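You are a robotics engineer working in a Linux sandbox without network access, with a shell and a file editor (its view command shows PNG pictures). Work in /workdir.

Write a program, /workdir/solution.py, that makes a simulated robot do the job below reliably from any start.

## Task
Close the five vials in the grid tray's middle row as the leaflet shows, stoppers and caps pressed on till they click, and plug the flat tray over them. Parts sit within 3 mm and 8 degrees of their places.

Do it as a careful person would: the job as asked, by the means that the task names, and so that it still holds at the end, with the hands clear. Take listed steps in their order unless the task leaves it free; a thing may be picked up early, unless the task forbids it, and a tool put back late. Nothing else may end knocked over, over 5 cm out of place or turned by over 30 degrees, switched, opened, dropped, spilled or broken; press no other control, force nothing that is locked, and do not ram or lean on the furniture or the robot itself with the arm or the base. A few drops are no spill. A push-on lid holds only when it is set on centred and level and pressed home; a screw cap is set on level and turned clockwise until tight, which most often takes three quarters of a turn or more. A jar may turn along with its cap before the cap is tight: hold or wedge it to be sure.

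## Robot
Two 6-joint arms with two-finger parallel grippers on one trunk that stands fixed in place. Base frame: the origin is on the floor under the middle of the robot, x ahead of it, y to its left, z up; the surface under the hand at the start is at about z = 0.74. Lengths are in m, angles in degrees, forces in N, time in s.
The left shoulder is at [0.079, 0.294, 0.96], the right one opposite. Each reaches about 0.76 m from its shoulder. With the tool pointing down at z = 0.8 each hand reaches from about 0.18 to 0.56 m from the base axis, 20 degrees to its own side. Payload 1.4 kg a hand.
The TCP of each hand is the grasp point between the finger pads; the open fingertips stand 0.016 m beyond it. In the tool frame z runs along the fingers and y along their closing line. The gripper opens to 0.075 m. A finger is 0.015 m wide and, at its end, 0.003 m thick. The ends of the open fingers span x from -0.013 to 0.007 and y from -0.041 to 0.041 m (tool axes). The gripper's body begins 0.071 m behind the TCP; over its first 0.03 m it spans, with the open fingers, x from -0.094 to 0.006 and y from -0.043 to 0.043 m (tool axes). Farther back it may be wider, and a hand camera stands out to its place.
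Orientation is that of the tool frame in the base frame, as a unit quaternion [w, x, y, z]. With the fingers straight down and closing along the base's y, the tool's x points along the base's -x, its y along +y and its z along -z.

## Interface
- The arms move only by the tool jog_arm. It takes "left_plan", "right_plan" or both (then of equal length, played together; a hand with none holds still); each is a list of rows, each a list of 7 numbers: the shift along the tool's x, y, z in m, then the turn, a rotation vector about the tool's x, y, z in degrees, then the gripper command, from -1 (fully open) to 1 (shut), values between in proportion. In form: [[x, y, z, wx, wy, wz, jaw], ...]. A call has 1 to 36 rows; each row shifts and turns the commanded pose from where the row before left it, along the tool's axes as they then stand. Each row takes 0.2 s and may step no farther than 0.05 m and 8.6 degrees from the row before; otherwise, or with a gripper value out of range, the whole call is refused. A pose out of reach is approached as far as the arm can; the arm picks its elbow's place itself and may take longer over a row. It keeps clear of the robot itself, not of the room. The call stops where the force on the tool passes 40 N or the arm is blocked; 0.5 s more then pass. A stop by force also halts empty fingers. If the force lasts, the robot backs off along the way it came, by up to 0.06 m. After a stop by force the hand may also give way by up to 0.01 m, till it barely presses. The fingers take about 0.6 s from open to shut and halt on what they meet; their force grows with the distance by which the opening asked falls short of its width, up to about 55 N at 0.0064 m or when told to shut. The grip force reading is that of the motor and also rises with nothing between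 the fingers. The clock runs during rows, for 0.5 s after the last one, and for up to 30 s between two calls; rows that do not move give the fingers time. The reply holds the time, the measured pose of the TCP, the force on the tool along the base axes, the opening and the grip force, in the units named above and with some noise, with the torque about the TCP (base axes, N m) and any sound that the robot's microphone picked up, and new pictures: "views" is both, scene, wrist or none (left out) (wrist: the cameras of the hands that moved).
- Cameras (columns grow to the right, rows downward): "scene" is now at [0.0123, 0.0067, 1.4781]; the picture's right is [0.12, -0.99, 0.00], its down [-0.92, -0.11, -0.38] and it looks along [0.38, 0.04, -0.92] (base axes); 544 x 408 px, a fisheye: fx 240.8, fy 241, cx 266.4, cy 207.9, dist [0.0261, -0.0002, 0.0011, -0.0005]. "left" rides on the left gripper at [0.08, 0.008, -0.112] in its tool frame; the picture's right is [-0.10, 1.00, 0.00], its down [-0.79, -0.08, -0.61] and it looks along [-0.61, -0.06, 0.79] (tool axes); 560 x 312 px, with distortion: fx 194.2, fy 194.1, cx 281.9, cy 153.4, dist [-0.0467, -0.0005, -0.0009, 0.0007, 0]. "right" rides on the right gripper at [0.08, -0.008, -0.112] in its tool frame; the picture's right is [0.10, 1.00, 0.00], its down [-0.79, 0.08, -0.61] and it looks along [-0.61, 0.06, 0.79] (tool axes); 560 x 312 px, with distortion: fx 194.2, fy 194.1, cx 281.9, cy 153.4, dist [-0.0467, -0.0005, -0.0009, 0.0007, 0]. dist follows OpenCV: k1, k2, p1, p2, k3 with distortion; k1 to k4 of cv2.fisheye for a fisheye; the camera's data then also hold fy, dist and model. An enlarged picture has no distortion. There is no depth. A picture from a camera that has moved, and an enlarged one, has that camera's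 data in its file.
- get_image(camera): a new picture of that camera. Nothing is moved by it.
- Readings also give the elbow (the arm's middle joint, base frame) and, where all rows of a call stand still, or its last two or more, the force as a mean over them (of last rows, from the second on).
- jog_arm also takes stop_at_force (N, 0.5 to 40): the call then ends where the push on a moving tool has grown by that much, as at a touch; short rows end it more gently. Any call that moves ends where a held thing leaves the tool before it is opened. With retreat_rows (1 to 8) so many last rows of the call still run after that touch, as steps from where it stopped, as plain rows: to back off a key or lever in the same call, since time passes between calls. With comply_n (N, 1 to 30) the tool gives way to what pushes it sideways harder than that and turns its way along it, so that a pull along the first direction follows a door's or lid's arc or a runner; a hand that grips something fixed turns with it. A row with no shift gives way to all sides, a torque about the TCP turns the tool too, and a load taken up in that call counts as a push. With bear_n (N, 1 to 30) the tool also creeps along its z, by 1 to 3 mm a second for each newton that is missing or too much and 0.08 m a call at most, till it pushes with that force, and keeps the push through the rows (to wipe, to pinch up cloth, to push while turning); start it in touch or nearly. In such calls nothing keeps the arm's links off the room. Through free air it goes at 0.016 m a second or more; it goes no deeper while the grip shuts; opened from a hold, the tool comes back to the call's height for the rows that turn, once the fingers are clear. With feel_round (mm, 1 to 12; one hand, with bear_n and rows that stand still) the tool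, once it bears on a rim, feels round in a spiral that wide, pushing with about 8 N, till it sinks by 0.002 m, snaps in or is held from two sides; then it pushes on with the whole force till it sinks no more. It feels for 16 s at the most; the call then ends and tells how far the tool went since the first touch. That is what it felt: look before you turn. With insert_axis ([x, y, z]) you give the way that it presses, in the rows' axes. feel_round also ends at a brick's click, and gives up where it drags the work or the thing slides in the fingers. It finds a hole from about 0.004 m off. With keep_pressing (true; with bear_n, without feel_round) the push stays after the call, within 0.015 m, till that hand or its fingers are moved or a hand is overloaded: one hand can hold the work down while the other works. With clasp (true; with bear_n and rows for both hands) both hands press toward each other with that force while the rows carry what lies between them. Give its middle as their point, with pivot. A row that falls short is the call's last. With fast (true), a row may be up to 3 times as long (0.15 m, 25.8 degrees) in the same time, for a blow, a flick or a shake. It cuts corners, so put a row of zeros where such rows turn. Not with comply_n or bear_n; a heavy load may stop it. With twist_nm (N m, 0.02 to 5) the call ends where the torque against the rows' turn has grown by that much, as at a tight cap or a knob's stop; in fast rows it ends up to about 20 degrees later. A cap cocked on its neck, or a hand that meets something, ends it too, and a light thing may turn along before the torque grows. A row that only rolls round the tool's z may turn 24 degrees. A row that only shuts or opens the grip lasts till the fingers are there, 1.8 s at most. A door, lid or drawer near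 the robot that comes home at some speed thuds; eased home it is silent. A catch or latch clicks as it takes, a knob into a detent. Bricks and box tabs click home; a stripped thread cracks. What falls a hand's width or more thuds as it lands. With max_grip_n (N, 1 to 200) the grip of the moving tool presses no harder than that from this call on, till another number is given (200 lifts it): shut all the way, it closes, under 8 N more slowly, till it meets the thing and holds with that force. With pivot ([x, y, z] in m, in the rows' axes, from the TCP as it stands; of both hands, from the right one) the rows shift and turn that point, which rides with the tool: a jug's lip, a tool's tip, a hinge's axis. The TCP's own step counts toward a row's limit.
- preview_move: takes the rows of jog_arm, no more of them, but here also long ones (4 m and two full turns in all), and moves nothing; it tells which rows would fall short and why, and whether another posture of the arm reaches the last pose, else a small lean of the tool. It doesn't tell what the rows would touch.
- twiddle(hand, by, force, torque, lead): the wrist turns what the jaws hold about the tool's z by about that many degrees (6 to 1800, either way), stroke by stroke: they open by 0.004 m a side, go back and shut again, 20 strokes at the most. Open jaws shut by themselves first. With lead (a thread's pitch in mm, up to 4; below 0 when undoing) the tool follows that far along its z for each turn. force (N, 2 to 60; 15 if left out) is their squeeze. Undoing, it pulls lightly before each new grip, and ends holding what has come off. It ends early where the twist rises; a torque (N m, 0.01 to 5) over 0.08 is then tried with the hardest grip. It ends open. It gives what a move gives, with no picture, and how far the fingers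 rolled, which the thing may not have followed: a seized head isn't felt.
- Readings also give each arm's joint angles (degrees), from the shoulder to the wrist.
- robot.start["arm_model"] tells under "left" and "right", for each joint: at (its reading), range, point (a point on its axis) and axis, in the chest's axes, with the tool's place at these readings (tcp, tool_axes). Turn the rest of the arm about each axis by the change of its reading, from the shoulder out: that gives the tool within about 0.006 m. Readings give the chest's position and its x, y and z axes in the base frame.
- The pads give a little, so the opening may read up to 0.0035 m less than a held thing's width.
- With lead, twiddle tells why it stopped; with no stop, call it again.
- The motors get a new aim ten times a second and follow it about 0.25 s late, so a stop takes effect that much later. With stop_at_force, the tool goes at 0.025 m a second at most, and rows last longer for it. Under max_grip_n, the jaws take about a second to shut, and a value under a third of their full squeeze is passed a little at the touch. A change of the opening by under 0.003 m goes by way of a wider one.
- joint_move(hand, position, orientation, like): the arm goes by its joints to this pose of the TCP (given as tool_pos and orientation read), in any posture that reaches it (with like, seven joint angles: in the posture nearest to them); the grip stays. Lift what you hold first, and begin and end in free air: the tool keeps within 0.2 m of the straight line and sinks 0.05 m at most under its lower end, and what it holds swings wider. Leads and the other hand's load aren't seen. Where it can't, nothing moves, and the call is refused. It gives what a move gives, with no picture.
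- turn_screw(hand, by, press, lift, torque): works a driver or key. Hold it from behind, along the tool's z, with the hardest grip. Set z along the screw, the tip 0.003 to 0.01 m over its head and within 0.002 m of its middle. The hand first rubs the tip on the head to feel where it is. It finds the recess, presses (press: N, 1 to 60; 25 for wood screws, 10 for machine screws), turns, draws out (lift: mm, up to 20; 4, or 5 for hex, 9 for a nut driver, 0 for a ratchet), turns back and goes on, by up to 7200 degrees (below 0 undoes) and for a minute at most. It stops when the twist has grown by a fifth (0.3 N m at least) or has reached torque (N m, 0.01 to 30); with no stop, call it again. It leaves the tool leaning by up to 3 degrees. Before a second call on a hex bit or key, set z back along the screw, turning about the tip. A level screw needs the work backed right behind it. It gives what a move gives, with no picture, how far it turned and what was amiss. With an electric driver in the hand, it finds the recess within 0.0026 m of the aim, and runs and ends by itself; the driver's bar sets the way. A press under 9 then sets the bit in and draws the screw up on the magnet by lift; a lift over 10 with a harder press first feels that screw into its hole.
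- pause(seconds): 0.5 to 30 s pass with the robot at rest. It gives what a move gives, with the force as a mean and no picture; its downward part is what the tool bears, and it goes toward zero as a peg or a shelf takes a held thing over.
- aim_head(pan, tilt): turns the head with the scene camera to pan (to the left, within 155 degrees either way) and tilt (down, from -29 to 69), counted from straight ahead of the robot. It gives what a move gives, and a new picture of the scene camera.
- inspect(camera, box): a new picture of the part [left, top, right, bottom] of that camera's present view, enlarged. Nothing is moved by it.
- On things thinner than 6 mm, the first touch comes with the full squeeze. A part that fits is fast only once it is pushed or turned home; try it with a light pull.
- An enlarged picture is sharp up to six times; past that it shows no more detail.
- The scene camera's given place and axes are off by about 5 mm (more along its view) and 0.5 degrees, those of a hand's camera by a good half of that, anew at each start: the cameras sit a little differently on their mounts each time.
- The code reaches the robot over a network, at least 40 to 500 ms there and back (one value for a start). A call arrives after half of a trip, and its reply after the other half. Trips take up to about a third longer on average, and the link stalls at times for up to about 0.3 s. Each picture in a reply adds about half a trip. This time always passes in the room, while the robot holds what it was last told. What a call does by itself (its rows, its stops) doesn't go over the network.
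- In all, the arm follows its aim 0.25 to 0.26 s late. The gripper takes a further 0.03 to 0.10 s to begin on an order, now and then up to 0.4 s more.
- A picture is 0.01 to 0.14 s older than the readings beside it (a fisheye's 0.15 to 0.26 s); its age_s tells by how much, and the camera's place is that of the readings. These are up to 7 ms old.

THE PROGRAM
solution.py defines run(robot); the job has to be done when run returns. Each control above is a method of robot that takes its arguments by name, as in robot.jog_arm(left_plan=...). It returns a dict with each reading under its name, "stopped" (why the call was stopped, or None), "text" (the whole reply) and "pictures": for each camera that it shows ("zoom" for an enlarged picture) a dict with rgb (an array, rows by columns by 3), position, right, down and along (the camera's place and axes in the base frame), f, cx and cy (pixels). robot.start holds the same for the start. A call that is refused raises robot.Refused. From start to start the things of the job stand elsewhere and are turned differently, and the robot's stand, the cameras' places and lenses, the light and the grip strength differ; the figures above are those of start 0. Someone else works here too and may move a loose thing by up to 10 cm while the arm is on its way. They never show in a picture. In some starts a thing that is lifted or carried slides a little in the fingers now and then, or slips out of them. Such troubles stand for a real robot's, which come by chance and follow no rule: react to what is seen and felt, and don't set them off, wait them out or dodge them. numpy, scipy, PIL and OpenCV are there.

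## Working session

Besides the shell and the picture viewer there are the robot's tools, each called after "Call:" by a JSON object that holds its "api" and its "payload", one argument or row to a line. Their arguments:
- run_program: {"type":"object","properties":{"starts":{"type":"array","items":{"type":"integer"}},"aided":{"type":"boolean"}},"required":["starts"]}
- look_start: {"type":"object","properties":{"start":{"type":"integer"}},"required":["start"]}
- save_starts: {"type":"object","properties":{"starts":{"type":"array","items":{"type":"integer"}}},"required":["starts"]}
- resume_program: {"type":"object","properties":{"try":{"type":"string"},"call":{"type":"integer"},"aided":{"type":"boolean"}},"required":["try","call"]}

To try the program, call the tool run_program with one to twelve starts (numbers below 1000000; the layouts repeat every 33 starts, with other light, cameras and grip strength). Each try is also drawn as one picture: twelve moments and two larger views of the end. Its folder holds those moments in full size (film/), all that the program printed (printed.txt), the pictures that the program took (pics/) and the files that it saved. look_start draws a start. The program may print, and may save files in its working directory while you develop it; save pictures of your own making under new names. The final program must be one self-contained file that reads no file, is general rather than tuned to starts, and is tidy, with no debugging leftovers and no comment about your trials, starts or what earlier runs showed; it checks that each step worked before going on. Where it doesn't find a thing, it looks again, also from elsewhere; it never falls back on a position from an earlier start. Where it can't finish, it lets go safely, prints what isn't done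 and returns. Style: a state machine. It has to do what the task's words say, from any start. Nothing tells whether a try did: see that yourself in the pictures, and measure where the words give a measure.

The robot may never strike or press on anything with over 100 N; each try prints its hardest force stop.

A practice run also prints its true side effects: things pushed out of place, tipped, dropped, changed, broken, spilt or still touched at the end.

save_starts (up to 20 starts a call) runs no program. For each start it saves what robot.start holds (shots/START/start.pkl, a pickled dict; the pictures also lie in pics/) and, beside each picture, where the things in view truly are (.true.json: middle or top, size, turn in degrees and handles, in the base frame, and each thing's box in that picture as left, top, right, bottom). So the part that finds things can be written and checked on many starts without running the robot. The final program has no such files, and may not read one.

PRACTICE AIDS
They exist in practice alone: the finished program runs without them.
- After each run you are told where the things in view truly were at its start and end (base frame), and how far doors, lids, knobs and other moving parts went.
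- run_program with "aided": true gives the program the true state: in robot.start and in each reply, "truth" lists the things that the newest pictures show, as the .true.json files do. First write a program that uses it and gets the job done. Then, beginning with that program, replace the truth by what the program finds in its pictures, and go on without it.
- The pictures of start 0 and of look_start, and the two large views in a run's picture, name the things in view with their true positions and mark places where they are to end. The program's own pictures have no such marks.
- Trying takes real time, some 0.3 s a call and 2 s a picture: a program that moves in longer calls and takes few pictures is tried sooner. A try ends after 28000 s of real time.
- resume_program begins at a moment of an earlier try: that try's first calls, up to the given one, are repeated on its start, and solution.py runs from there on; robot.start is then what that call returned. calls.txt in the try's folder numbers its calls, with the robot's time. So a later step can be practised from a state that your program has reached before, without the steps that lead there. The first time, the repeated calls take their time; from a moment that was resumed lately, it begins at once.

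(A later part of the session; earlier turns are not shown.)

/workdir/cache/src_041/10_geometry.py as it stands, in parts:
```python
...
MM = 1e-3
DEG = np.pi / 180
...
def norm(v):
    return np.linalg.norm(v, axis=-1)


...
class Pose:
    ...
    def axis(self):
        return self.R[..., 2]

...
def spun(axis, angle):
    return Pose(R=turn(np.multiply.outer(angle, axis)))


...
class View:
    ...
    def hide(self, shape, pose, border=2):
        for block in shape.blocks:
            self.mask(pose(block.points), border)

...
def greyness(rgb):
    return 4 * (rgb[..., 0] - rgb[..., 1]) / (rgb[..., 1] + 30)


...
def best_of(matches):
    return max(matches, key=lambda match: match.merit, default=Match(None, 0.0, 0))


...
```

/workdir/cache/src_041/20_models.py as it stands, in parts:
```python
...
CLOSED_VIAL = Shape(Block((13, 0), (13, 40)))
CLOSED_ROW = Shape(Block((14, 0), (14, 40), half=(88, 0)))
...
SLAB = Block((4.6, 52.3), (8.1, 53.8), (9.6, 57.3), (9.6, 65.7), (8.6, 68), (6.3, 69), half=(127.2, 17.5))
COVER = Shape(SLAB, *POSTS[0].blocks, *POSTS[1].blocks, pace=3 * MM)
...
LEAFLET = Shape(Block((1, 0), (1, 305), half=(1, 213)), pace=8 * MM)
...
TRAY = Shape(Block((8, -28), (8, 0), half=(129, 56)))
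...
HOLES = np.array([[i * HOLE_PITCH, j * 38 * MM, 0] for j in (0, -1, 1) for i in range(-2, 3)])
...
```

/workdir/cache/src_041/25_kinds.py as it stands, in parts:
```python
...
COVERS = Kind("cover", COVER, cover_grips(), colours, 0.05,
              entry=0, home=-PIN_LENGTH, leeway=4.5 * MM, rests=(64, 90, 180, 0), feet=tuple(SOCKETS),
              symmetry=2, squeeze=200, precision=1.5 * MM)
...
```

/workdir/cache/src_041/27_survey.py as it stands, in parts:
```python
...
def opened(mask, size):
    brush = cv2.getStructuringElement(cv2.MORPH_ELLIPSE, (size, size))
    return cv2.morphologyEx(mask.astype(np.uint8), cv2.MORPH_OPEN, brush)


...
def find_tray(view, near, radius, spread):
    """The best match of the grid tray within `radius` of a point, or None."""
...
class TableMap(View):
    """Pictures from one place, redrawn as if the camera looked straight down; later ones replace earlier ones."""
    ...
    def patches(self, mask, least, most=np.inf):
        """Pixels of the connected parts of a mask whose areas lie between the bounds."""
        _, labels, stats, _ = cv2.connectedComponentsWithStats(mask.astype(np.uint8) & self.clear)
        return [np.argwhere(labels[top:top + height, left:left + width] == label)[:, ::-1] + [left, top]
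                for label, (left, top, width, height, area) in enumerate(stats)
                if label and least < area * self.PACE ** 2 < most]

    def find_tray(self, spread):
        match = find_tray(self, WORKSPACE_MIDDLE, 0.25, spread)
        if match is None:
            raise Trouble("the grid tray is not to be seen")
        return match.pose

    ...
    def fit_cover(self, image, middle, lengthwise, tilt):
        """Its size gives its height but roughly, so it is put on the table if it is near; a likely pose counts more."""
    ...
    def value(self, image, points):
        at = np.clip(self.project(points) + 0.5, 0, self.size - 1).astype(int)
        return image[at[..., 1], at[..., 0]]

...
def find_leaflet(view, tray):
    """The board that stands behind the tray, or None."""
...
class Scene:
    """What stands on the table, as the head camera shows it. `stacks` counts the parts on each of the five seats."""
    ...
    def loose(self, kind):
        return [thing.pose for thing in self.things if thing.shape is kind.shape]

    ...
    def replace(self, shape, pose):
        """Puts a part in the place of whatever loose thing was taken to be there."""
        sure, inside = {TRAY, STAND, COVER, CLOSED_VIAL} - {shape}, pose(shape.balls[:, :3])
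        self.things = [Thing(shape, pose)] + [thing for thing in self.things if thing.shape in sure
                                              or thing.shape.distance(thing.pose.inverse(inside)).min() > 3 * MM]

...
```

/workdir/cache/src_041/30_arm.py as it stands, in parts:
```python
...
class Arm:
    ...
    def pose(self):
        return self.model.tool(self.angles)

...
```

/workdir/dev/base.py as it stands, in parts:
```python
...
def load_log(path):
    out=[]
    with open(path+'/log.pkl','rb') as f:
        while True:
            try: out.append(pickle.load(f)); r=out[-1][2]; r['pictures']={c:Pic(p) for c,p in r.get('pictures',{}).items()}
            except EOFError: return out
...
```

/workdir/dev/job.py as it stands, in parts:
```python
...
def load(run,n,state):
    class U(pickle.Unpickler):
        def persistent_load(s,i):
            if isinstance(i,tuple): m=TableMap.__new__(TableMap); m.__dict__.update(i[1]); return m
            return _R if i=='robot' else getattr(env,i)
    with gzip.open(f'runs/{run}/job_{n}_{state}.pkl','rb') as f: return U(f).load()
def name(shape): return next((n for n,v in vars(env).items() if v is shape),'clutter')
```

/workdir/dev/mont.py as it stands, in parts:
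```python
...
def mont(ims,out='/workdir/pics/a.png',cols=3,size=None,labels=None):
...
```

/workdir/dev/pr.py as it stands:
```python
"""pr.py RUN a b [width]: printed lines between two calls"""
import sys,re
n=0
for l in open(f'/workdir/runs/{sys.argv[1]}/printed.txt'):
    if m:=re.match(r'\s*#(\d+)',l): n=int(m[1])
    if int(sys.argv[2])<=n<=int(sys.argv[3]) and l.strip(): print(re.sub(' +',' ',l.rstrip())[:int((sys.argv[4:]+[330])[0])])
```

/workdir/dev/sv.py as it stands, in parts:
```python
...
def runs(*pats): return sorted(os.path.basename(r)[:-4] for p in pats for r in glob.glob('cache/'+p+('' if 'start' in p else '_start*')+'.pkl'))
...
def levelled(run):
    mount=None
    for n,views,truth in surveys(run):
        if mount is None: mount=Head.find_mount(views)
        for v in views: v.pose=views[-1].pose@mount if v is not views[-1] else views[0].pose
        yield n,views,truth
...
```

```bash
cd /workdir; cat src/27_survey.py; cat dev/job.py; cat dev/t48.py | head -30; ls runs/041_start90 | head -30
```

```text
# ---------------------------------------------------------------- finding things on the table

WORKSPACE_MIDDLE = np.array([0.56, -0.03, TABLE])
WORKSPACE_HALF = np.array([0.41, 0.63])


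def level_grid(middle, half, pace, height):
    """Points of a level grid; rows run along x, columns along y."""
    xs, ys = (np.arange(m - h, m + h, pace) for m, h in zip(middle, np.broadcast_to(half, 2)))
    return np.stack(np.broadcast_arrays(xs[:, None], ys, height), -1)


def opened(mask, size):
    brush = cv2.getStructuringElement(cv2.MORPH_ELLIPSE, (size, size))
    return cv2.morphologyEx(mask.astype(np.uint8), cv2.MORPH_OPEN, brush)


def hole_spots(view, near, radius):
    """Round dark spots of a hole's size on the level of the tray's top."""
    pace = 1.5 * MM
    grid = level_grid(near[:2], radius, pace, TRAY_TOP)
    white = whiteness(view.sample(grid))
    dark = opened(white < 0.82 * cv2.morphologyEx(white, cv2.MORPH_CLOSE, np.ones((27, 27))), 3)
    _, _, stats, middles = cv2.connectedComponentsWithStats(dark)
    area = stats[:, 4] * pace ** 2 / (np.pi * HOLE_RADIUS ** 2)
    fill = stats[:, 4] / stats[:, 2:4].max(1).clip(1) ** 2
    spots = middles[(area > 0.55) & (area < 1.6) & (fill > 0.55)]
    return grid[0, 0] + np.c_[spots[:, ::-1] * pace, np.zeros(len(spots))]


def tray_guesses(spots, expected, count=8):
    """The placements of the hole grid that explain most spots, each with its pairs (spot, hole)."""
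    seen, model = spots[:, 0] + 1j * spots[:, 1], HOLES[:, 0] + 1j * HOLES[:, 1]
    guesses = []
    for a, b in itertools.permutations(seen, 2):
        factor = (b - a) / HOLE_PITCH
        if factor.imag < 0 or not 0.82 < abs(factor) < 1.2:
            continue
        for middle in a - factor * model:
            gaps = abs(seen[:, None] - middle - factor * model)
            near = np.flatnonzero(gaps.min(1) < 10 * MM)
            score = (1 - gaps.min(1)[near] / (20 * MM)).sum() - 10 * abs(middle - complex(*expected[:2]))
            guesses.append((score, middle, np.angle(factor), near, gaps.argmin(1)[near]))
    kept = []
    for _, middle, angle, near, holes in sorted(guesses, key=lambda guess: -guess[0]):
        if len(near) < 4 or len(kept) == count:
            break
        pose = spun(Z, angle) + [middle.real, middle.imag, TRAY_TOP]
        if all(norm(pose(SOCKETS) - other(SOCKETS)).max() > 25 * MM for other, _, _ in kept):
            kept.append((pose, spots[near], HOLES[holes]))
    return kept


def find_tray(view, near, radius, spread):
    """The best match of the grid tray within `radius` of a point, or None."""
    matches, white = [], whiteness(view.rgb)
    for guess, spots, holes in tray_guesses(hole_spots(view, near, radius + 0.15), near):
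        pixels = view.project(spots)
        step = robust_fit(lambda x: (view.project(guess.stepped(x)(holes)) - pixels).ravel(),
                          np.zeros(6), np.asarray(spread), 1.5, 6)
        matches.append(match_edges(view, white, tray_outline, guess, spread,
                                   (3 * MM, 1.5 * MM, 0), 0.08, start=guess.stepped(step)))
    best = best_of(matches)
    return best if best.share > 0.45 and best.count > 70 else None


class TableMap(View):
    """Pictures from one place, redrawn as if the camera looked straight down; later ones replace earlier ones."""
    PACE = 1.25 * MM
    ON_TABLE = np.array([0.03, 0.03, 1e-4, 1e-3, 1e-3, 0.2])

    def __init__(self, views, middle=WORKSPACE_MIDDLE, half=WORKSPACE_HALF):
        grid = level_grid(middle, half, self.PACE, TABLE)
        rgb, seen = views[0].sample(grid), views[0].shows(views[0].project(grid))
        coarse = rgb.copy()
        for view in views[1:]:
            part = view.shows(view.project(grid))
            fine = view.sample(grid)[part]
            rgb[part] = fine * np.median((coarse[part][::7] + 1) / (fine[::7] + 1), 0)
        eye = views[0].pose.p
        cy, cx, f = (eye - grid[0, 0]) / self.PACE + [0.5, 0.5, 0]
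        super().__init__({"rgb": rgb, "f": f, "cx": cx, "cy": cy, "position": eye, "right": Y, "down": X, "along": -Z})
        self.grid = grid
        self.clear &= seen
        self.compare_with_table()

    def compare_with_table(self):
        """Gives each pixel its colour relative to the bare table near it, and marks what is not table."""
        logs = np.log(cv2.GaussianBlur(self.rgb, (0, 0), 0.8) + 8)
        green = (logs[..., 1] - logs[..., 0] > 0.08) & (logs[..., 1] > logs[..., 2] - 0.1) & (self.clear > 0)
        table = np.median(logs[green][::11], 0) if green.sum() > 500 else np.zeros(3)
        for _ in range(2):
            self.light = (logs - table)[..., 1]
            self.red, _, self.blue = np.moveaxis(logs - table, 2, 0) - self.light
            bare = (np.hypot(self.red, self.blue) < 0.12) & (self.light > -0.6) & (self.clear > 0)
            sums = np.dstack([logs, bare]) * bare[..., None]
            sums = cv2.resize(sums, None, fx=1 / 8, fy=1 / 8, interpolation=cv2.INTER_AREA)
            sums = cv2.GaussianBlur(sums, (0, 0), 5) + 0.01 * sums.mean((0, 1)) + 1e-9
            table = cv2.resize(sums[..., :3] / sums[..., 3:], bare.shape[::-1])
        self.bare = opened(bare, 3) > 0
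        self.top = np.zeros_like(self.clear)
        for patch in sorted(self.patches(opened(bare, 9), 0.01), key=len)[-1:]:
            cv2.fillConvexPoly(self.top, cv2.convexHull(patch.astype(np.int32)), 1)

    def patches(self, mask, least, most=np.inf):
        """Pixels of the connected parts of a mask whose areas lie between the bounds."""
        _, labels, stats, _ = cv2.connectedComponentsWithStats(mask.astype(np.uint8) & self.clear)
        return [np.argwhere(labels[top:top + height, left:left + width] == label)[:, ::-1] + [left, top]
                for label, (left, top, width, height, area) in enumerate(stats)
                if label and least < area * self.PACE ** 2 < most]

    def find_tray(self, spread):
        match = find_tray(self, WORKSPACE_MIDDLE, 0.25, spread)
        if match is None:
            raise Trouble("the grid tray is not to be seen")
        return match.pose

    def stains(self, image, cover):
        """At how many points the cover's slab is darker than elsewhere along it, with no post before it."""
        eye, face = cover.inverse(self.pose.p), level_grid((0, 0), (0.129, 0.019), 2 * MM, SLAB.centre[2])
        shades = self.value(image, cover(face))
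        spots = face[shades < np.median(shades, 0) - 0.4]
        hidden = [post.blocks[-1].beside(spots, eye) < 3 * MM for post in POSTS if eye[2] < SLAB.centre[2]]
        return len(spots) - np.sum(hidden)

    def fit_cover(self, image, middle, lengthwise, tilt):
        """Its size gives its height but roughly, so it is put on the table if it is near; a likely pose counts more."""
        alone, level = abs(tilt) in COVERS.rests, TABLE + 2.5 * MM * (tilt == 0)
        guess = lengthwise @ COVERS.resting(tilt) + Z * level
        face = np.r_[guess(SLAB.centre)[:2], guess(SLAB.points)[:, 2].max() - 6 * MM]
        pose, share, count = match_edges(self, image, cover_outline, guess + (self.on_level(middle, face[2]) - face),
                                         [0.03, 0.03, 5 * MM, 0.015 if alone else 0.1, 0.04, 0.1],
                                         (10 * MM, 5 * MM, 3 * MM, 0, 0), 0.15, lengthwise.R, centre=SLAB.centre)
        count /= 1 + self.stains(image, pose) / 100
        gap, sight = pose(COVER.points)[:, 2].min() - level, pose(SLAB.centre) - self.pose.p
        if abs(gap) > 16 * MM:
            return Match(pose, share, 0.6 * count * (gap > 0))
        return Match(pose + sight * -gap / sight[2], share, count * (1.2 if alone else 1))

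    def find_cover(self, white):
        """Tries the cover at every roll on every long white patch."""
        image, matches = greyness(self.rgb) + self.light, []
        bright = (self.light + self.red > white - 0.25) & (self.blue > -0.4) & ~self.bare
        for patch in self.patches(opened(bright, 5) & self.top, 15e-4, 0.03):
            middle, sides, angle = cv2.minAreaRect(patch.astype(np.float32))
            if max(sides) * self.PACE > 0.2:
                lengthwise = spun(Z, -angle * DEG + (np.pi / 2 if sides[0] > sides[1] else 0))
                matches += [self.fit_cover(image, middle, lengthwise, tilt)
                            for tilt in (-64, 64, *range(-165, 181, 15))]
        return best_of(match for match in matches if match.share > 0.4 and match.count).pose

    def find_stand(self, cover):
        """The cover's stand: under the cover, or wherever much is left unexplained."""
        image = greyness(self.rgb)
        rest = cv2.distanceTransform(1 - opened(~self.bare & self.clear & self.top, 7), cv2.DIST_L2, 3) * self.PACE
        places = self.grid[::3, ::3][(opened(~self.bare, 25) & self.top & (rest < 45 * MM))[::3, ::3] > 0]
        guesses = []
        if len(places):
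            guesses += seek(self, image, STAND.outline, Pose(places[:1]), places - places[0], 5 * MM, 0.05)
        if cover is not None:
            beneath = Pose([[*cover(SLAB.centre)[:2], TABLE]])
            guesses += seek(self, image, STAND.outline, beneath, disc(np.eye(3), 30 * MM, 3 * MM), 4 * MM, 0.05)
        matches = [match_edges(self, image, STAND.outline, guess, self.ON_TABLE / 3, (6 * MM, 3 * MM, 0), 0.12)
                   for guess in guesses]
        return best_of(match for match in matches if match.share > 0.4 and match.count > 20).pose

    def value(self, image, points):
        at = np.clip(self.project(points) + 0.5, 0, self.size - 1).astype(int)
        return image[at[..., 1], at[..., 0]]

    def spots(self, kind, largest=1.0):
        """The middles of the patches that have the colour of a small part and, up to that factor, its size."""
        grey = (abs(self.red - 0.26) < 0.13) & (abs(self.blue - 0.09) < 0.17)
        mask, least, most = {CAPS: (self.blue > 0.45, 350, 1000), VIALS: (grey & (self.light > -0.08), 170, 800),
                             STOPPERS: (grey & (self.light < -0.5), 170, 520)}[kind]
        mask = opened(mask & self.clear, 7) & cv2.dilate(self.top, np.ones((9, 9)))
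        return [patch.mean(0) for patch in self.patches(mask, least * MM ** 2 / largest, most * MM ** 2 * largest)]

    def find_parts(self):
        """The small parts that stand upright on the table."""
        things = []
        for kind, height in ((CAPS, 7 * MM), (VIALS, 13 * MM), (STOPPERS, 9 * MM)):
            image = kind.feature(self.rgb)
            for spot in self.spots(kind):
                guess = Pose(self.on_level(spot, TABLE + height) - Z * height)
                match = match_edges(self, image, kind.shape.outline, guess, self.ON_TABLE * [1, 1, 1, 1, 1, 1e-3],
                                    (4 * MM, 0), 2 * kind.contrast)
                if match.share > 0.57:
                    things.append(Thing(kind.shape, match.pose))
                    self.hide(*things[-1], 3)
        return things

    def find_clutter(self):
        """Upright cylinders round all that is not table, shadow or a known thing, and tall boxes for the large."""
        things, eye, tint = [], self.pose.p, np.hypot(self.red, self.blue)
        for patch in self.patches(opened(~self.bare & self.clear & self.top, 7), 2.5e-4):
            points = self.on_level(patch, TABLE)
            if np.percentile(self.value(tint, points), 70) < 0.1:
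                continue
            frame = spun(Z, bearing(points.mean(0) - eye)) + [*eye[:2], TABLE]
            local = frame.inverse(points)
            (near, right, _), (far, left, _) = local.min(0), local.max(0)
            radius = (left - right) / 2
            if radius < 55 * MM:
                height = max(1.3 * (far - near - 2 * radius) / far * (eye[2] - TABLE), 10 * MM) + 6 * MM
                block = Block((radius / MM + 2, 0), (radius / MM + 2, height / MM))
                things.append(Thing(Shape(block), frame @ Pose([near + radius, left - radius, 0])))
            else:
                half = np.ptp(points, axis=0) / 2
                block = Block((1, 0), (1, min(2 * half.max() / MM, 280)), half=half[:2] / MM)
                things.append(Thing(Shape(block), Pose(points.min(0) + half)))
        return things


def find_leaflet(view, tray):
    """The board that stands behind the tray, or None."""
    image = whiteness(view.rgb)
    guesses = spun(Z, both_ways(15 * DEG, 3 * DEG)) @ LEAFLET_LEAN + [tray.p[0] + 0.13, tray.p[1], TABLE]
    guess = seek(view, image, LEAFLET.outline, guesses, disc(np.eye(3), 0.22, 7 * MM), 9 * MM, 0.05)[0]
    match = match_edges(view, image, LEAFLET.outline, guess, TableMap.ON_TABLE, (20 * MM, 10 * MM, 0), 0.08)
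    return match.pose if match.share > 0.35 else None


class Head:
    """The head camera, which looks down on the table."""

    def __init__(self, robot):
        self.robot, self.whole, self.mount = robot, None, None

    def overview(self, pan):
        """The whole picture, and enlarged tiles of the table."""
        self.whole = View(self.robot.aim_head(pan=pan, tilt=66)["pictures"]["scene"])
        views = [self.whole] + [self.look_at(WORKSPACE_MIDDLE + [x, y, 0], 0.21)
                                for x in (-0.19, 0.12) for y in (0.36, 0.01, -0.34)]
        if self.mount is None:
            self.mount = self.find_mount(views)
        for view in views:
            view.pose = view.pose @ self.mount
        return views

    @staticmethod
    def find_mount(views):
        """How far the camera is off its given pose, seeing that the grid tray lies flat on the table."""
        tray, given = TableMap(views).find_tray([0.03, 0.03, 0.03, 0.015, 0.015, 0.2]), views[0].pose
        level = given.stepped(np.r_[0 * X, np.cross(tray.axis, Z)])
        return given.inverse @ level @ Pose(Z * (TRAY_TOP - level(given.inverse(tray.p))[2]) / level.axis[2])

    def look_at(self, point, radius):
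        reply = self.robot.inspect(camera="scene", box=self.whole.box_around(point, radius))
        return View(reply["pictures"]["zoom"], self.whole.pose)


class Scene:
    """What stands on the table, as the head camera shows it. `stacks` counts the parts on each of the five seats."""

    def __init__(self, views, stacks):
        self.map = chart = TableMap(views)
        self.things = [Thing(TRUNK, Pose())]
        self.tray = chart.find_tray(chart.ON_TABLE)
        self.white = np.median(chart.value(chart.light + chart.red, self.tray((HOLES[1:5] + HOLES[5:9]) / 2)))
        self.add(TRAY, self.tray)
        for seat in np.flatnonzero(stacks):
            self.add(CLOSED_VIAL, self.tray @ Pose(HOLES[seat]))
        views[0].hide(TRAY, self.tray, 0)
        self.add(LEAFLET, find_leaflet(views[0], self.tray), 4)
        cover = chart.find_cover(self.white)
        self.add(COVER, cover)
        self.add(STAND, chart.find_stand(cover))
        self.things += chart.find_parts()
        self.things += chart.find_clutter()

    def add(self, shape, pose, border=2):
        if pose is not None:
            self.things.append(Thing(shape, pose))
            self.map.hide(shape, pose, border)

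    def loose(self, kind):
        return [thing.pose for thing in self.things if thing.shape is kind.shape]

    def hiding_places(self, kind):
        """Where a part may be: where one was seen, at patches of its colour, on the grid tray, or round about."""
        spots = [self.map.on_level(spot, TABLE) for spot in self.map.spots(kind, 2.5)] if kind in SMALL_PARTS else []
        y, x = combinations(np.linspace(0.36, -0.36, 5), [-0.22, -0.08, 0.06])
        return [*(pose.p for pose in self.loose(kind)), *(spot for spot in spots if norm(spot - self.tray.p) < 0.45),
                *self.tray(SOCKETS / 2), *np.c_[x, y, 0 * x + TABLE - TRAY_TOP] + self.tray.p]

    def replace(self, shape, pose):
        """Puts a part in the place of whatever loose thing was taken to be there."""
        sure, inside = {TRAY, STAND, COVER, CLOSED_VIAL} - {shape}, pose(shape.balls[:, :3])
        self.things = [Thing(shape, pose)] + [thing for thing in self.things if thing.shape in sure
                                              or thing.shape.distance(thing.pose.inverse(inside)).min() > 3 * MM]

    def with_tray_at(self, tray):
        """The scene as it would be with the grid tray in that pose."""
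        scene, move = copy(self), tray @ self.tray.inverse
        scene.tray = tray
        scene.things = [Thing(shape, move @ pose if shape in (TRAY, CLOSED_VIAL) else pose)
                        for shape, pose in self.things]
        return scene

    def without(self, point):
        """All things but the part that stands at that point, or the vial under it."""
        return [thing for thing in self.things if thing.shape is STAND
                or norm(thing.pose(Z * 25 * MM * (thing.shape is CLOSED_VIAL)) - point) > 4 * MM]
"""load(run,n,state): a pickled job, with the current src"""
from env import *
import env,gzip,pickle
class _R: pass
def load(run,n,state):
    class U(pickle.Unpickler):
        def persistent_load(s,i):
            if isinstance(i,tuple): m=TableMap.__new__(TableMap); m.__dict__.update(i[1]); return m
            return _R if i=='robot' else getattr(env,i)
    with gzip.open(f'runs/{run}/job_{n}_{state}.pkl','rb') as f: return U(f).load()
def name(shape): return next((n for n,v in vars(env).items() if v is shape),'clutter')
"""t48.py RUN:n ... : levelled survey drawn"""
from sv import *
ims=[];lab=[]
for a in sys.argv[1:]:
    run,m=a.split(':')
    n,views,truth=[s for s in levelled(run) if s[0]<=int(m)][-1]
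    S=Scene(views,np.ones(5)*(n>400)); v=S.map; im=v.rgb.clip(0,255).astype('uint8')
    for sh,p in S.things[1:]: draw(v,p(sh.outline(p.inverse(v.pose.p))[0])[::3],(255,0,0) if name(sh)!='clutter' else (255,255,0),im)
    ims.append(im[::-1,::-1][40:600,150:1000]); lab.append(a)
mont(ims,cols=2,size=850,labels=lab)
calls.txt
film
film.png
job_0_survey.pkl
job_1003_carry.pkl
job_1007_align.pkl
job_1036_survey.pkl
job_1045_choose.pkl
job_1045_recover.pkl
job_1045_survey.pkl
job_1052_choose.pkl
job_1052_recover.pkl
job_1052_survey.pkl
job_1059_choose.pkl
job_1059_recover.pkl
job_1059_survey.pkl
job_1066_choose.pkl
job_1066_recover.pkl
job_1066_survey.pkl
job_1073_choose.pkl
job_1076_pick.pkl
job_1087_carry.pkl
job_108_survey.pkl
job_1090_align.pkl
job_1120_survey.pkl
job_1128_choose.pkl
job_1130_pick.pkl
job_1144_recover.pkl
job_1146_survey.pkl
job_1154_choose.pkl
```

View /workdir/runs/041_start90/film.png

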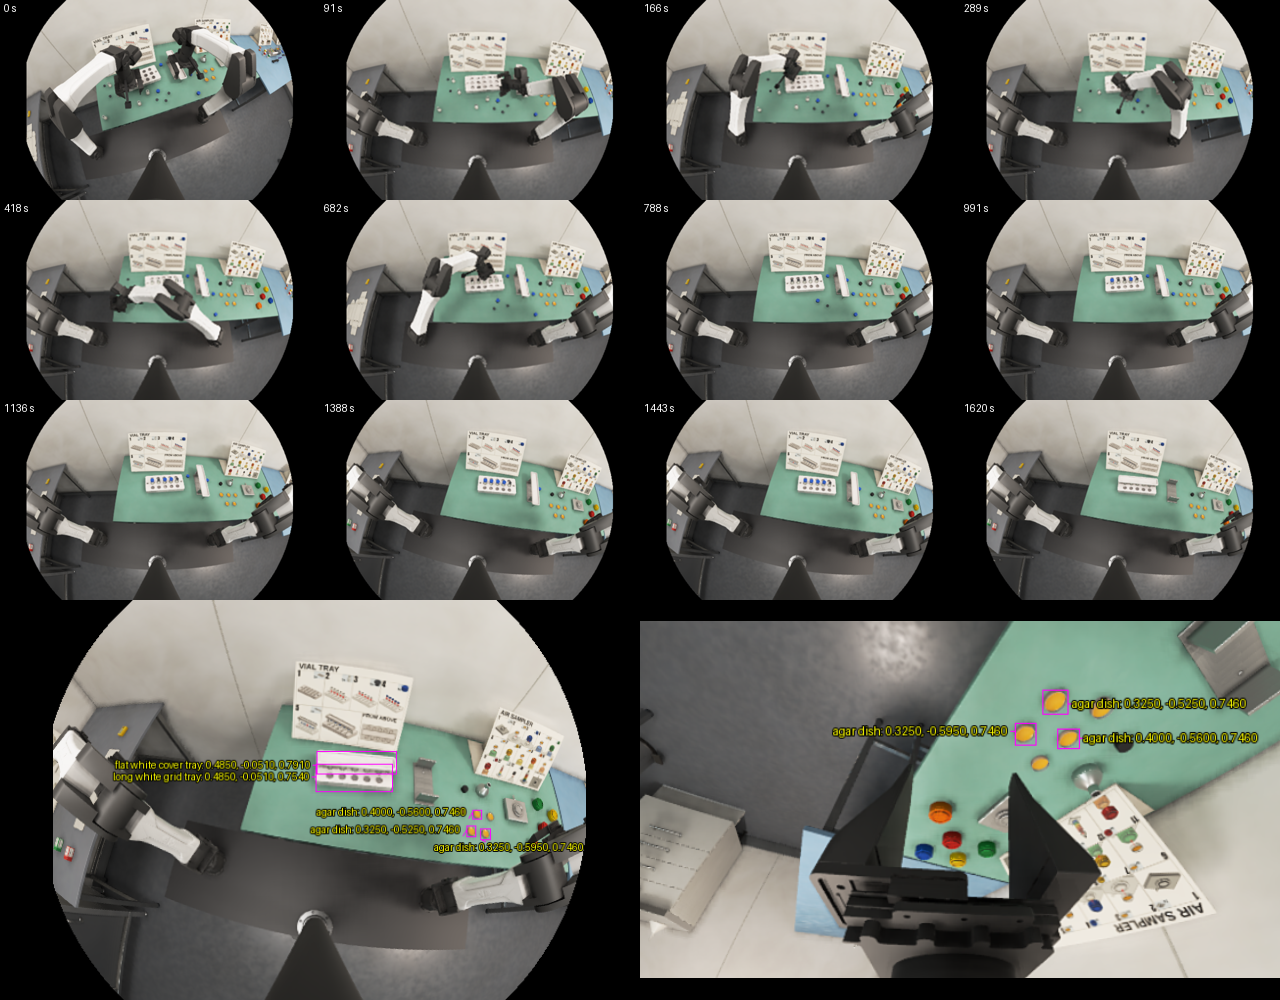

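```bash
cd /workdir; export OMP_NUM_THREADS=1 OPENBLAS_NUM_THREADS=1; grep -n "seen \[" runs/041_start90/printed.txt | cut -c1-60 | awk '{print $2,$3,$4,$5,$6}' | tr '\n' ' '; echo; cd dev; python3 pr.py 041_start90 1120 1189 200 | head -50; cat sv.py; grep -c "seen \[.*, 0\] tray" ../runs/04*/printed.txt ../runs/03[278]*/printed.txt | grep -v ":0"
```

```text
seen [5, 5, 5, 1] seen [5, 5, 5, 1] seen [5, 5, 5, 1] seen [4, 5, 5, 1] seen [3, 5, 5, 1] seen [2, 5, 5, 1] seen [1, 5, 5, 1] seen [0, 5, 5, 1] seen [0, 4, 5, 1] seen [0, 3, 5, 1] seen [0, 2, 5, 1] seen [0, 1, 5, 0] seen [0, 0, 5, 0] seen [0, 0, 4, 0] seen [0, 0, 3, 0] seen [0, 0, 2, 0] seen [0, 0, 3, 0] seen [0, 0, 2, 0] seen [0, 0, 2, 0] seen [0, 0, 2, 0] seen [0, 0, 1, 0] seen [0, 0, 1, 0] seen [0, 0, 1, 0] seen [0, 0, 1, 0] seen [0, 0, 1, 0] seen [0, 0, 0, 0] seen [0, 0, 0, 1] 
 #1120 seated [ 0.8 0.1 -0.7] [-0. 0.1 -0. ] tilt 0.1 1.0 150
#1120 t=1494 SURVEY cover [3 3 3 3 3]
 seen [0, 0, 0, 0] tray [483.2 -53.2 768. ] 94.6
#1128 t=1502 CHOOSE cover [3 3 3 3 3]
#1128 t=1502 SEARCH cover [3 3 3 3 3]
 plan right seat 2 cost 0.3 part [ 471.4 -251.4 741.4] tilt 29 slant 30 [-5.1 0. 67.8] [-9. 32. 26. 5. 29. 5.] [ 25. 50. -21. 51. 27. -68.]
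#1130 t=1513 PICK cover [3 3 3 3 3]
 #1132 cover [ 0. 13.5 0.1] [-0.5 -0.4 0.1] tilt 28.4 0.56 154 [-20.7 69.7 -7.2] 0 0.5
pick: the fingers do not get to the cover
#1144 t=1539 RECOVER cover [3 3 3 3 3]
#1146 t=1542 SURVEY cover [3 3 3 3 3]
 seen [0, 0, 0, 1] tray [484. -53.2 768. ] 94.6
#1154 t=1547 CHOOSE cover [3 3 3 3 3]
 plan right seat 2 cost 0.3 part [ 514.1 -300.3 743.3] tilt 0 slant 30 [-5.1 0. 67.8] [ 1. 34. 13. 15. -1. -2.] [ 25. 50. -21. 51. 27. -68.]
#1154 t=1547 PICK cover [3 3 3 3 3]
 #1156 cover [-0. 2.5 1.7] [ 1.3 -0.5 -0.2] tilt 1.2 0.91 253 [ 1. -1.5 0.4] 0 0.3
#1165 t=1568 CARRY cover [3 3 3 3 3]
 #1167 cover [ 1.2 -5.2 0.1] [-0.9 -0.8 0.1] tilt 2.2 0.89 225 [-2.1 -1.2 1.2] 2 -0.3
 #1167 tray [-0. 0.1 0. ] [-0. -0. -0.] tilt 0.0 0.99 134
#1167 t=1576 ALIGN cover [3 3 3 3 3]
 #1169 cover [ 0.9 -3.8 -0.4] [-0.9 -1.2 0.2] tilt 0.3 0.93 235 [-0.9 -1.9 0.8] 0 -0.1
 #1169 tray [-0.2 -0.2 0. ] [-0. -0. 0.] tilt 0.0 1.0 120
 #1172 cover [ 0.4 -3.4 -0.4] [-1.2 -1.1 0. ] tilt 0.5 0.92 232 [-1.2 -1.6 0.7] 0 -0.4
 #1172 tray [0. 0.1 0. ] [-0. -0. -0.] tilt 0.0 1.0 120
#1172 t=1590 INSERT cover [3 3 3 3 3]
 lower (-0.3 -0.4 14.4|-3) (-0.4 0.8 12.6|-0) (-0.2 -0.2 11.5|-0) (0.6 0.5 9.5|1) (0.4 0.7 6.5|-2) (0.4 0.8 5.2|-0) (0.2 0.8 3.5|-0) (0.2 0.4 0.5|-0) (-0.0 0.5 -0.0|2) (0.7 1.0 -0.2|8) turn 0.6 w 53.9
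 #1183 cover [ 1.3 -4.1 -0.2] [-1.7 -1.2 0. ] tilt 0.9 0.92 232 [-0.8 -2. 0.2] 0 -0.5
 #1183 tray [0.5 0.3 0. ] [-0. 0. 0.] tilt 0.0 0.98 116
#1186 t=1611 CHECK cover [3 3 3 3 3]
 #1189 cover [-0.4 -0.3 -0.2] [-0.5 0.2 -0.1] tilt 0.5 0.94 363 [-0.9 -2. 1. ] 0 -0.5
 #1189 tray [-0. -0. 0.] [-0. 0. 0.] tilt 0.0 0.98 116
#1189 t=1620 FINISH cover [3 3 3 3 3]
The job is done.
END; [3 3 3 3 3]; True; {'pick': 19, 'insert': 18, 'press': 5, 'set_down': 1, 'search': 5}; #830 carry: ('there is no free way for the right arm'); #920 search: ('no way is found to move the cap'); #9
from env import *
import pickle
from base import Pic
def surveys(run):
    for n,pics,truth in pickle.load(open(f'cache/{run}.pkl','rb')): yield n,[View(Pic(p)) for p in pics],truth
def runs(*pats): return sorted(os.path.basename(r)[:-4] for p in pats for r in glob.glob('cache/'+p+('' if 'start' in p else '_start*')+'.pkl'))
def rigid_miss(a,b):
    a,b=a[:,0]+1j*a[:,1],b[:,0]+1j*b[:,1]; f=((b-b.mean())*np.conj(a-a.mean())).sum(); f/=abs(f)
    return abs((a-a.mean())*f-(b-b.mean()))
def levelled(run):
    mount=None
    for n,views,truth in surveys(run):
        if mount is None: mount=Head.find_mount(views)
        for v in views: v.pose=views[-1].pose@mount if v is not views[-1] else views[0].pose
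        yield n,views,truth
def name(shape): return next((n for n,v in globals().items() if v is shape),'clutter')
def job_after(run,n,state='choose'):
    from job import load
    return load(run,min(k for f in glob.glob(f'runs/{run}/job_*_{state}.pkl') if (k:=int(f.split('job_')[1].split('_')[0]))>=n),state)
../runs/040_start166/printed.txt:1
../runs/041_start90/printed.txt:15
../runs/038_start78/printed.txt:1
```

```bash
cd /workdir/dev; export OMP_NUM_THREADS=1 OPENBLAS_NUM_THREADS=1; cat t46.py; python3 t46.py 041_start90 2>&1 | tail -3
cat > t80.py <<'E'
from sv import *
run='041_start90'; ims=[];lab=[]
for n,views,truth in levelled(run):
    if n<500: continue
    S=Scene(views,np.ones(5)); 
    c=[t for t in truth if 'cover' in t['name']] if truth else []
    ch=TableMap(views); ch.hide(TRAY,S.tray,2)
    bright=(ch.light+ch.red>S.white-0.25)&(ch.blue>-0.4)&~ch.bare
    for sh,p in S.things:
        if sh in (LEAFLET,CLOSED_VIAL): ch.hide(sh,p,4 if sh is LEAFLET else 2)
    out=[]
    image=greyness(ch.rgb)+ch.light
    for patch in ch.patches(opened(bright,5)&ch.top,15e-4,1):
        middle,sides,angle=cv2.minAreaRect(patch.astype(np.float32))
        out.append((round(len(patch)*ch.PACE**2,4),np.round(np.array(sides)*ch.PACE,3),round(angle)))
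    print(n,len(S.loose(COVERS)),out,[ (t.get('middle'),t.get('turn')) for t in c],flush=True)
    if len(ims)<2 and not S.loose(COVERS):
        im=ch.rgb.clip(0,255).astype('uint8'); ims.append(im[::-1,::-1][40:600,350:1000]); lab.append(str(n))
        m=(opened(bright,5)&ch.top&ch.clear)*255; ims.append(np.dstack([m,ch.top*100,ch.clear*100]).astype('uint8')[::-1,::-1][40:600,350:1000]); lab.append('mask')
    if n>760: break
mont(ims,cols=2,size=650,labels=lab)
E
python3 t80.py
```

```text
"""cache first + cover surveys of runs"""
from env import *
import pickle
os.makedirs('cache',exist_ok=True)
for run in sorted(os.path.basename(r) for p in sys.argv[1:] for r in glob.glob('runs/'+p+'_start*')):
    L=load_log('runs/'+run); out=[]
    for i,(n,k,r) in enumerate(L):
        if n=='aim_head' and i+6<len(L) and L[i+6][0]=='inspect':
            T={}
            for j in range(i,i+7):
                for t in L[j][2].get('truth') or []: T[(t['name'],tuple(np.round(t['centre'],2)))]=t
            out.append((i,[{k:dict.__getitem__(p,k) for k in p} for j in range(i,i+7) for p in L[j][2]['pictures'].values()],list(T.values())))
    pickle.dump(out,open(f'cache/{run}.pkl','wb'))Traceback (most recent call last):
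  File "/workdir/dev/t80.py", line 3, in <module>
    for n,views,truth in levelled(run):
                         ~~~~~~~~^^^^^
  File "/workdir/dev/sv.py", line 12, in levelled
    for n,views,truth in surveys(run):
                         ~~~~~~~^^^^^
  File "/workdir/dev/sv.py", line 5, in surveys
    for n,pics,truth in pickle.load(open(f'cache/{run}.pkl','rb')): yield n,[View(Pic(p)) for p in pics],truth
                                    ~~~~^^^^^^^^^^^^^^^^^^^^^^^^^
FileNotFoundError: [Errno 2] No such file or directory: 'cache/041_start90.pkl'
```

```bash
cd /workdir/dev; export OMP_NUM_THREADS=1 OPENBLAS_NUM_THREADS=1; df -h /workdir | tail -1; ls ../cache | tr '\n' ' '; sed -i "s/glob.glob('runs\/'+p+'_start\*')/glob.glob('runs\/'+p+('' if 'start' in p else '_start*'))/" t46.py; python3 t46.py 041_start90 040_start166 2>&1 | tail -3; sed -i "s/t.get('middle'),t.get('turn')/np.round(t['centre'],3),{k:v for k,v in t.items() if k not in ('centre','name','box')}/" t80.py; python3 t80.py
```

```text
/dev/vda        252G   40G   42G  50% /
024_start11.pkl 024_start12.pkl 024_start13.pkl 024_start15.pkl 024_start17.pkl 024_start18.pkl 024_start19.pkl 024_start6.pkl 024_start8.pkl 024_start9.pkl 029_start0.pkl 029_start1.pkl 029_start10.pkl 029_start13.pkl 029_start14.pkl 029_start16.pkl 029_start2.pkl 029_start3.pkl 029_start4.pkl 029_start5.pkl 029_start7.pkl 031_start1.pkl 031_start33.pkl 031_start34.pkl 031_start36.pkl 031_start38.pkl 031_start40.pkl 031_start41.pkl 031_start42.pkl 031_start43.pkl 031_start46.pkl 031_start47.pkl 031_start49.pkl 032_start20.pkl 032_start21.pkl 032_start22.pkl 032_start23.pkl 032_start24.pkl 032_start25.pkl 032_start26.pkl 032_start27.pkl 032_start28.pkl 032_start29.pkl 032_start30.pkl 032_start31.pkl 035_start39.pkl 035_start45.pkl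 035_start48.pkl 035_start51.pkl 035_start66.pkl 035_start67.pkl 035_start69.pkl 035_start74.pkl 035_start75.pkl 035_start76.pkl 035_start79.pkl 035_start82.pkl any_031.pkl any_035.pkl any_036.pkl scenes.p solution_033.py solution_038_clean.py solution_038_traced.py src_038 src_040 src_041 t70.pkl 580 1 [(0.0171, array([0.3, 0.1]), 90), (0.0023, array([0.1, 0. ]), 90), (0.0054, array([0.2, 0.1]), 70)] [(array([ 0.5, -0.3,  0.8]), {'size': [0.274, 0.054, 0.069], 'yaw': 0.0, 'tilt': 0, 'foot_top_z': [0.745, 0.814]})]
643 0 [(0.0198, array([0.3, 0.1]), 90), (0.0054, array([0.2, 0.1]), 70)] [(array([ 0.5, -0.3,  0.8]), {'size': [0.274, 0.054, 0.069], 'yaw': 0.0, 'tilt': 0, 'foot_top_z': [0.745, 0.814]})]
705 0 [(0.0199, array([0.3, 0.1]), 90), (0.0055, array([0.2, 0.1]), 70)] [(array([ 0.5, -0.3,  0.8]), {'size': [0.274, 0.054, 0.069], 'yaw': 0.0, 'tilt': 0, 'foot_top_z': [0.745, 0.814]})]
761 0 [(0.0202, array([0.3, 0.1]), 90), (0.0056, array([0.2, 0.1]), 70)] [(array([ 0.5, -0.3,  0.8]), {'size': [0.274, 0.054, 0.069], 'yaw': 0.0, 'tilt': 0, 'foot_top_z': [0.745, 0.814]})]
```

View /workdir/pics/a.png

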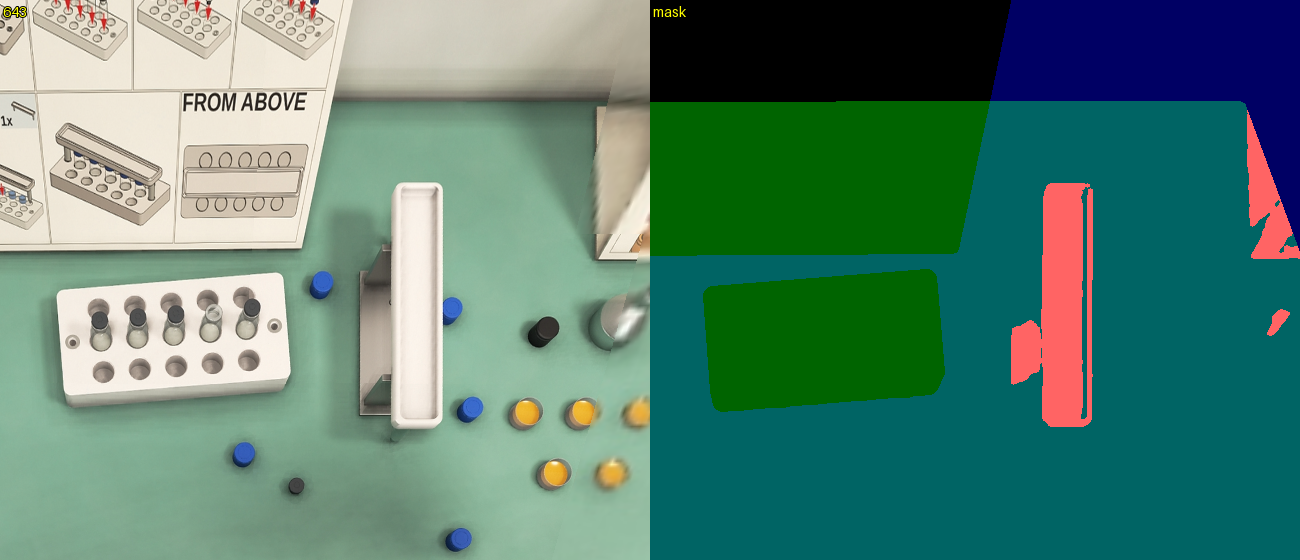

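```bash
cd /workdir/dev; export OMP_NUM_THREADS=1 OPENBLAS_NUM_THREADS=1
cat > t81.py <<'E'
"""cover: rect middle vs median"""
from sv import *
def find(self,white,mode):
    image, matches = greyness(self.rgb) + self.light, []
    bright = (self.light + self.red > white - 0.25) & (self.blue > -0.4) & ~self.bare
    d=0
    for patch in self.patches(opened(bright, 5) & self.top, 15e-4, 0.03):
        middle, sides, angle = cv2.minAreaRect(patch.astype(np.float32))
        if max(sides) * self.PACE > 0.2:
            lengthwise = spun(Z, -angle * DEG + (np.pi / 2 if sides[0] > sides[1] else 0))
            if mode:
                m=patch.mean(0)
                if len(patch)*self.PACE**2>0.007: d=norm(m-middle)*1.25
                middle=m
            matches += [self.fit_cover(image, middle, lengthwise, tilt) for tilt in (-64, 64, *range(-165, 181, 15))]
    return best_of(match for match in matches if match.share > 0.4 and match.count),d
for run in runs(*sys.argv[1:]):
    L=list(levelled(run)); pick=[L[0],L[-1]] if '041' not in run else L[9:]
    for n,views,truth in pick:
        ch=TableMap(views)
        try: tray=ch.find_tray(ch.ON_TABLE)
        except Trouble: continue
        white=np.median(ch.value(ch.light+ch.red,tray((HOLES[1:5]+HOLES[5:9])/2))); ch.hide(TRAY,tray,2); ch.hide(CLOSED_ROW,tray,2)
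        views[0].hide(TRAY,tray,0); lf=find_leaflet(views[0],tray)
        if lf is not None: ch.hide(LEAFLET,lf,4)
        (a,_),(b,d)=find(ch,white,0),find(ch,white,1)
        c=[t for t in truth if 'cover' in t['name']]
        f=lambda m:'none' if m.pose is None else '%3.0f %.2f %3.0f e%s'%(m.pose.tilt/DEG,m.share,m.merit,'%.0f'%(1e3*norm(m.pose(COVER.centre)-c[0]['centre'])) if c else '-')
        same=a.pose is not None and b.pose is not None and norm(a.pose(SLAB.centre)-b.pose(SLAB.centre))<3*MM and a.pose.axis@b.pose.axis>0.99
        print(run,n,'d%.0f'%d,'same' if same else f(a)+' | '+f(b)+' true %s'%(c and c[0]['tilt']),flush=True)
E
timeout 570 python3 t81.py 041_start90 024 029 2>&1 | tr '\n' ';'
```

```text
024_start11 3 d4 same;024_start11 979 d19 same;024_start12 3 d7 same;024_start12 929 d18   1 0.88 225 e15 |   1 0.84 205 e14 true 0;024_start13 3 d25 same;024_start13 916 d31 same;024_start15 3 d7 same;024_start15 965 d30 same;024_start17 3 d9 same;024_start17 904 d0 none | none true 41;024_start18 3 d5 same;024_start18 940 d19 same;024_start19 3 d3 same;024_start19 859 d2 same;024_start6 3 d6 same;024_start6 1042 d23 same;024_start8 3 d23 same;024_start8 991 d23 same;024_start9 3 d2 same;024_start9 974 d4 same;029_start0 3 d3 same;029_start0 970 d19 same;029_start1 3 d0 same;029_start1 1141 d0 same;029_start10 3 d2 same;029_start10 951 d4 same;029_start13 3 d25 same;029_start13 884 d30 same;029_start14 3 d3 same;029_start14 978 d18 same;029_start16 3 d0 same;029_start16 988 d17 same;029_start2 3 d8 same;029_start2 978 d1 same;029_start3 3 d4 same;029_start3 990 d24 same;029_start4 3 d3 same;029_start4 910 d24 same;029_start5 3 d8 same;029_start5 2415 d2 same;029_start7 3 d4 same;029_start7 907 d23 same;041_start90 476 d2 same;041_start90 580 d2 same;041_start90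 643 d13 none |   0 0.81 185 e3 true 0;041_start90 705 d13 none |   0 0.80 183 e3 true 0;041_start90 761 d13 none |   0 0.81 185 e3 true 0;041_start90 809 d13 none |   0 0.81 185 e3 true 0;041_start90 834 d13 none |   0 0.79 178 e4 true 0;041_start90 861 d14 none |   0 0.79 178 e4 true 0;041_start90 911 d13 none |   0 0.81 185 e3 true 0;041_start90 924 d14 none |   0 0.79 178 e4 true 0;041_start90 939 d13 none |   0 0.80 182 e3 true 0;041_start90 1039 d14 none |   0 0.81 185 e3 true 0;041_start90 1046 d14 none |   0 0.79 178 e4 true 0;041_start90 1053 d13 none |   0 0.81 184 e3 true 0;041_start90 1060 d14 none |   0 0.81 185 e3 true 0;041_start90 1067 d14 none |   0 0.79 176 e4 true 0;041_start90 1122 d14 none |   0 0.81 185 e3 true 0;041_start90 1148 d4 same;
```

```bash
cd /workdir/dev; export OMP_NUM_THREADS=1 OPENBLAS_NUM_THREADS=1
timeout 570 python3 t81.py 031 032 035 040_start166 2>&1 | grep -v "same" | tr '\n' ';'; grep -n -B3 -A8 "seen \[.*, 0\] tray" ../runs/040_start166/printed.txt | cut -c1-170
```

```text
401-align: the left arm cannot reach that far
402-#1005 t=1392 RECOVER cover [3 3 3 3 3]
403-#1005 t=1392 SURVEY cover [3 3 3 3 3]
404:   seen [0, 0, 0, 0] tray [564.8 -22.2 768. ] 90.6
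405-#1014 t=1407 CHOOSE cover [3 3 3 3 3]
406-   plan left seat table cost 9.9 part [564.8 -22.2 757.7] tilt 0 slant 98 [ 72.8 -26.3  59.8] [ -15.  103.  -77. -197.  -24.  -86.] [-48.  42.  12.  24.  37.  40.]
407-#1014 t=1407 SET_DOWN cover [3 3 3 3 3]
408-    #1016 cover [0. 0. 0.] [0. 0. 0.] tilt 66.1 0.0 0 [-9.7  2.   4.8] 58 -0.8
409-    lower (-0.1 0.2 10.2|-0) (0.5 -0.2 9.0|1) (0.5 -0.2 7.2|0) (-0.3 0.6 5.3|0) (-1.2 1.5 4.1|1) (-0.5 1.5 3.6|6) turn 1.1 w 15.6
410-#1026 t=1446 SURVEY cover [3 3 3 3 3]
411-   seen [0, 0, 0, 1] tray [564.8 -22.1 768. ] 90.6
412-#1035 t=1455 CHOOSE cover [3 3 3 3 3]
```

```bash
cd /workdir; export OMP_NUM_THREADS=1 OPENBLAS_NUM_THREADS=1
python3 - <<'E'
p='src/27_survey.py'; s=open(p).read()
s=s.replace("            middle, sides, angle = cv2.minAreaRect","            _, sides, angle = cv2.minAreaRect")
s=s.replace("self.fit_cover(image, middle, lengthwise, tilt)\n","self.fit_cover(image, patch.mean(0), lengthwise, tilt)\n")
open(p,'w').write(s)
E
dev/build.sh dev/trace.py
grep -h -A1 "PICK cover" runs/03[125678]*/printed.txt runs/04*/printed.txt | grep " cover \[" | grep tilt | sed 's/.*tilt//' | awk '{print $2}' | sort -n | tr '\n' ' '
cd dev; cat > t82.py <<'E'
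from job import *
from base import Pic
run='041_start90'; L=load_log('runs/'+run); j=load(run,1128,'choose')
for i in range(1126,1133): print(i,L[i][0],list(L[i][2].get('pictures',{})))
print([ (name(s),np.round(p.p,3)) for s,p in j.scene.things][:14])
E
python3 t82.py; sed -n '/def look(/,/def look_at/p' ../src/30_arm.py; cat tl.py
```

```text
0.56 0.75 0.77 0.77 0.78 0.78 0.8 0.81 0.81 0.82 0.82 0.82 0.83 0.84 0.84 0.84 0.85 0.85 0.85 0.85 0.86 0.86 0.86 0.86 0.86 0.86 0.86 0.86 0.86 0.87 0.87 0.87 0.87 0.87 0.87 0.87 0.87 0.88 0.88 0.88 0.88 0.88 0.88 0.88 0.88 0.89 0.89 0.89 0.89 0.89 0.89 0.89 0.89 0.9 0.9 0.9 0.9 0.9 0.9 0.9 0.91 0.91 0.91 0.91 0.91 0.91 0.91 0.92 0.92 0.92 0.93 0.93 0.93 0.93 0.93 0.93 0.93 0.94 0.94 0.94 0.94 0.95 0.95 0.96 0.96 0.96 0.96 0.96 0.96 0.96 0.97 0.97 0.97 0.97 0.97 0.97 0.98 0.98 0.98 0.98 0.99 0.99 0.99 0.99 1.0 1126 inspect ['zoom']
1127 inspect ['zoom']
1128 inspect ['zoom']
1129 jog_arm []
1130 get_image ['right']
1131 jog_arm []
1132 get_image ['right']
[('TRUNK', array([0., 0., 0.])), ('TRAY', array([ 0.5, -0.1,  0.8])), ('CLOSED_VIAL', array([ 0.5, -0.1,  0.8])), ('CLOSED_VIAL', array([ 0.5, -0.1,  0.8])), ('CLOSED_VIAL', array([ 0.5, -0.1,  0.8])), ('CLOSED_VIAL', array([ 0.5, -0. ,  0.8])), ('CLOSED_VIAL', array([0.5, 0. , 0.8])), ('LEAFLET', array([ 0.6, -0. ,  0.7])), ('clutter', array([ 0.3, -0.6,  0.7])), ('clutter', array([ 0.3, -0.5,  0.7])), ('clutter', array([ 0.4, -0.6,  0.7])), ('clutter', array([ 0.4, -0.6,  0.7])), ('clutter', array([ 0.4, -0.5,  0.7])), ('clutter', array([ 0.5, -0.3,  0.7]))]
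    def look(self):
        return self.as_view(self.robot.get_image(camera=self.side)["pictures"][self.side])

    def enlarge(self, point, radius):
        box = View(self.lens, self.pose @ self.mount).box_around(point, radius)
        return self.robot.inspect(camera=self.side, box=box)["pictures"]["zoom"]

    def look_at(self, point, radius):
"""tl.py RUN a b [name]: calls with openings, forces and the truth of a thing"""
from env import *
L=load_log('runs/'+sys.argv[1]); nm=sys.argv[4] if len(sys.argv)>4 else 'cover tray'
for i in range(int(sys.argv[2]),int(sys.argv[3])+1):
    n,k,r=L[i]; t=[x for x in (r.get('truth') or []) if x['name'].endswith(nm)]
    s=next((h for h in ('left','right') if h+'_plan' in k),None)
    o=[i,n,k.get('camera','')]
    if s: o+=[s,len(k[s+'_plan']),'t %.0f'%r['t'],np.array(r[s+'_tool_pos'])*1e3,'w %.1f'%(r[s+'_gripper_width']*1e3),'g %.0f'%r[s+'_gripper_force'],np.array(r[s+'_ft_force']),r.get('heard',''),r['stopped'] or '']
    print(*o,*[(np.round(np.array(x['centre'])*1e3).tolist(),x.get('tilt'),x['yaw']) for x in t[:1]])
```

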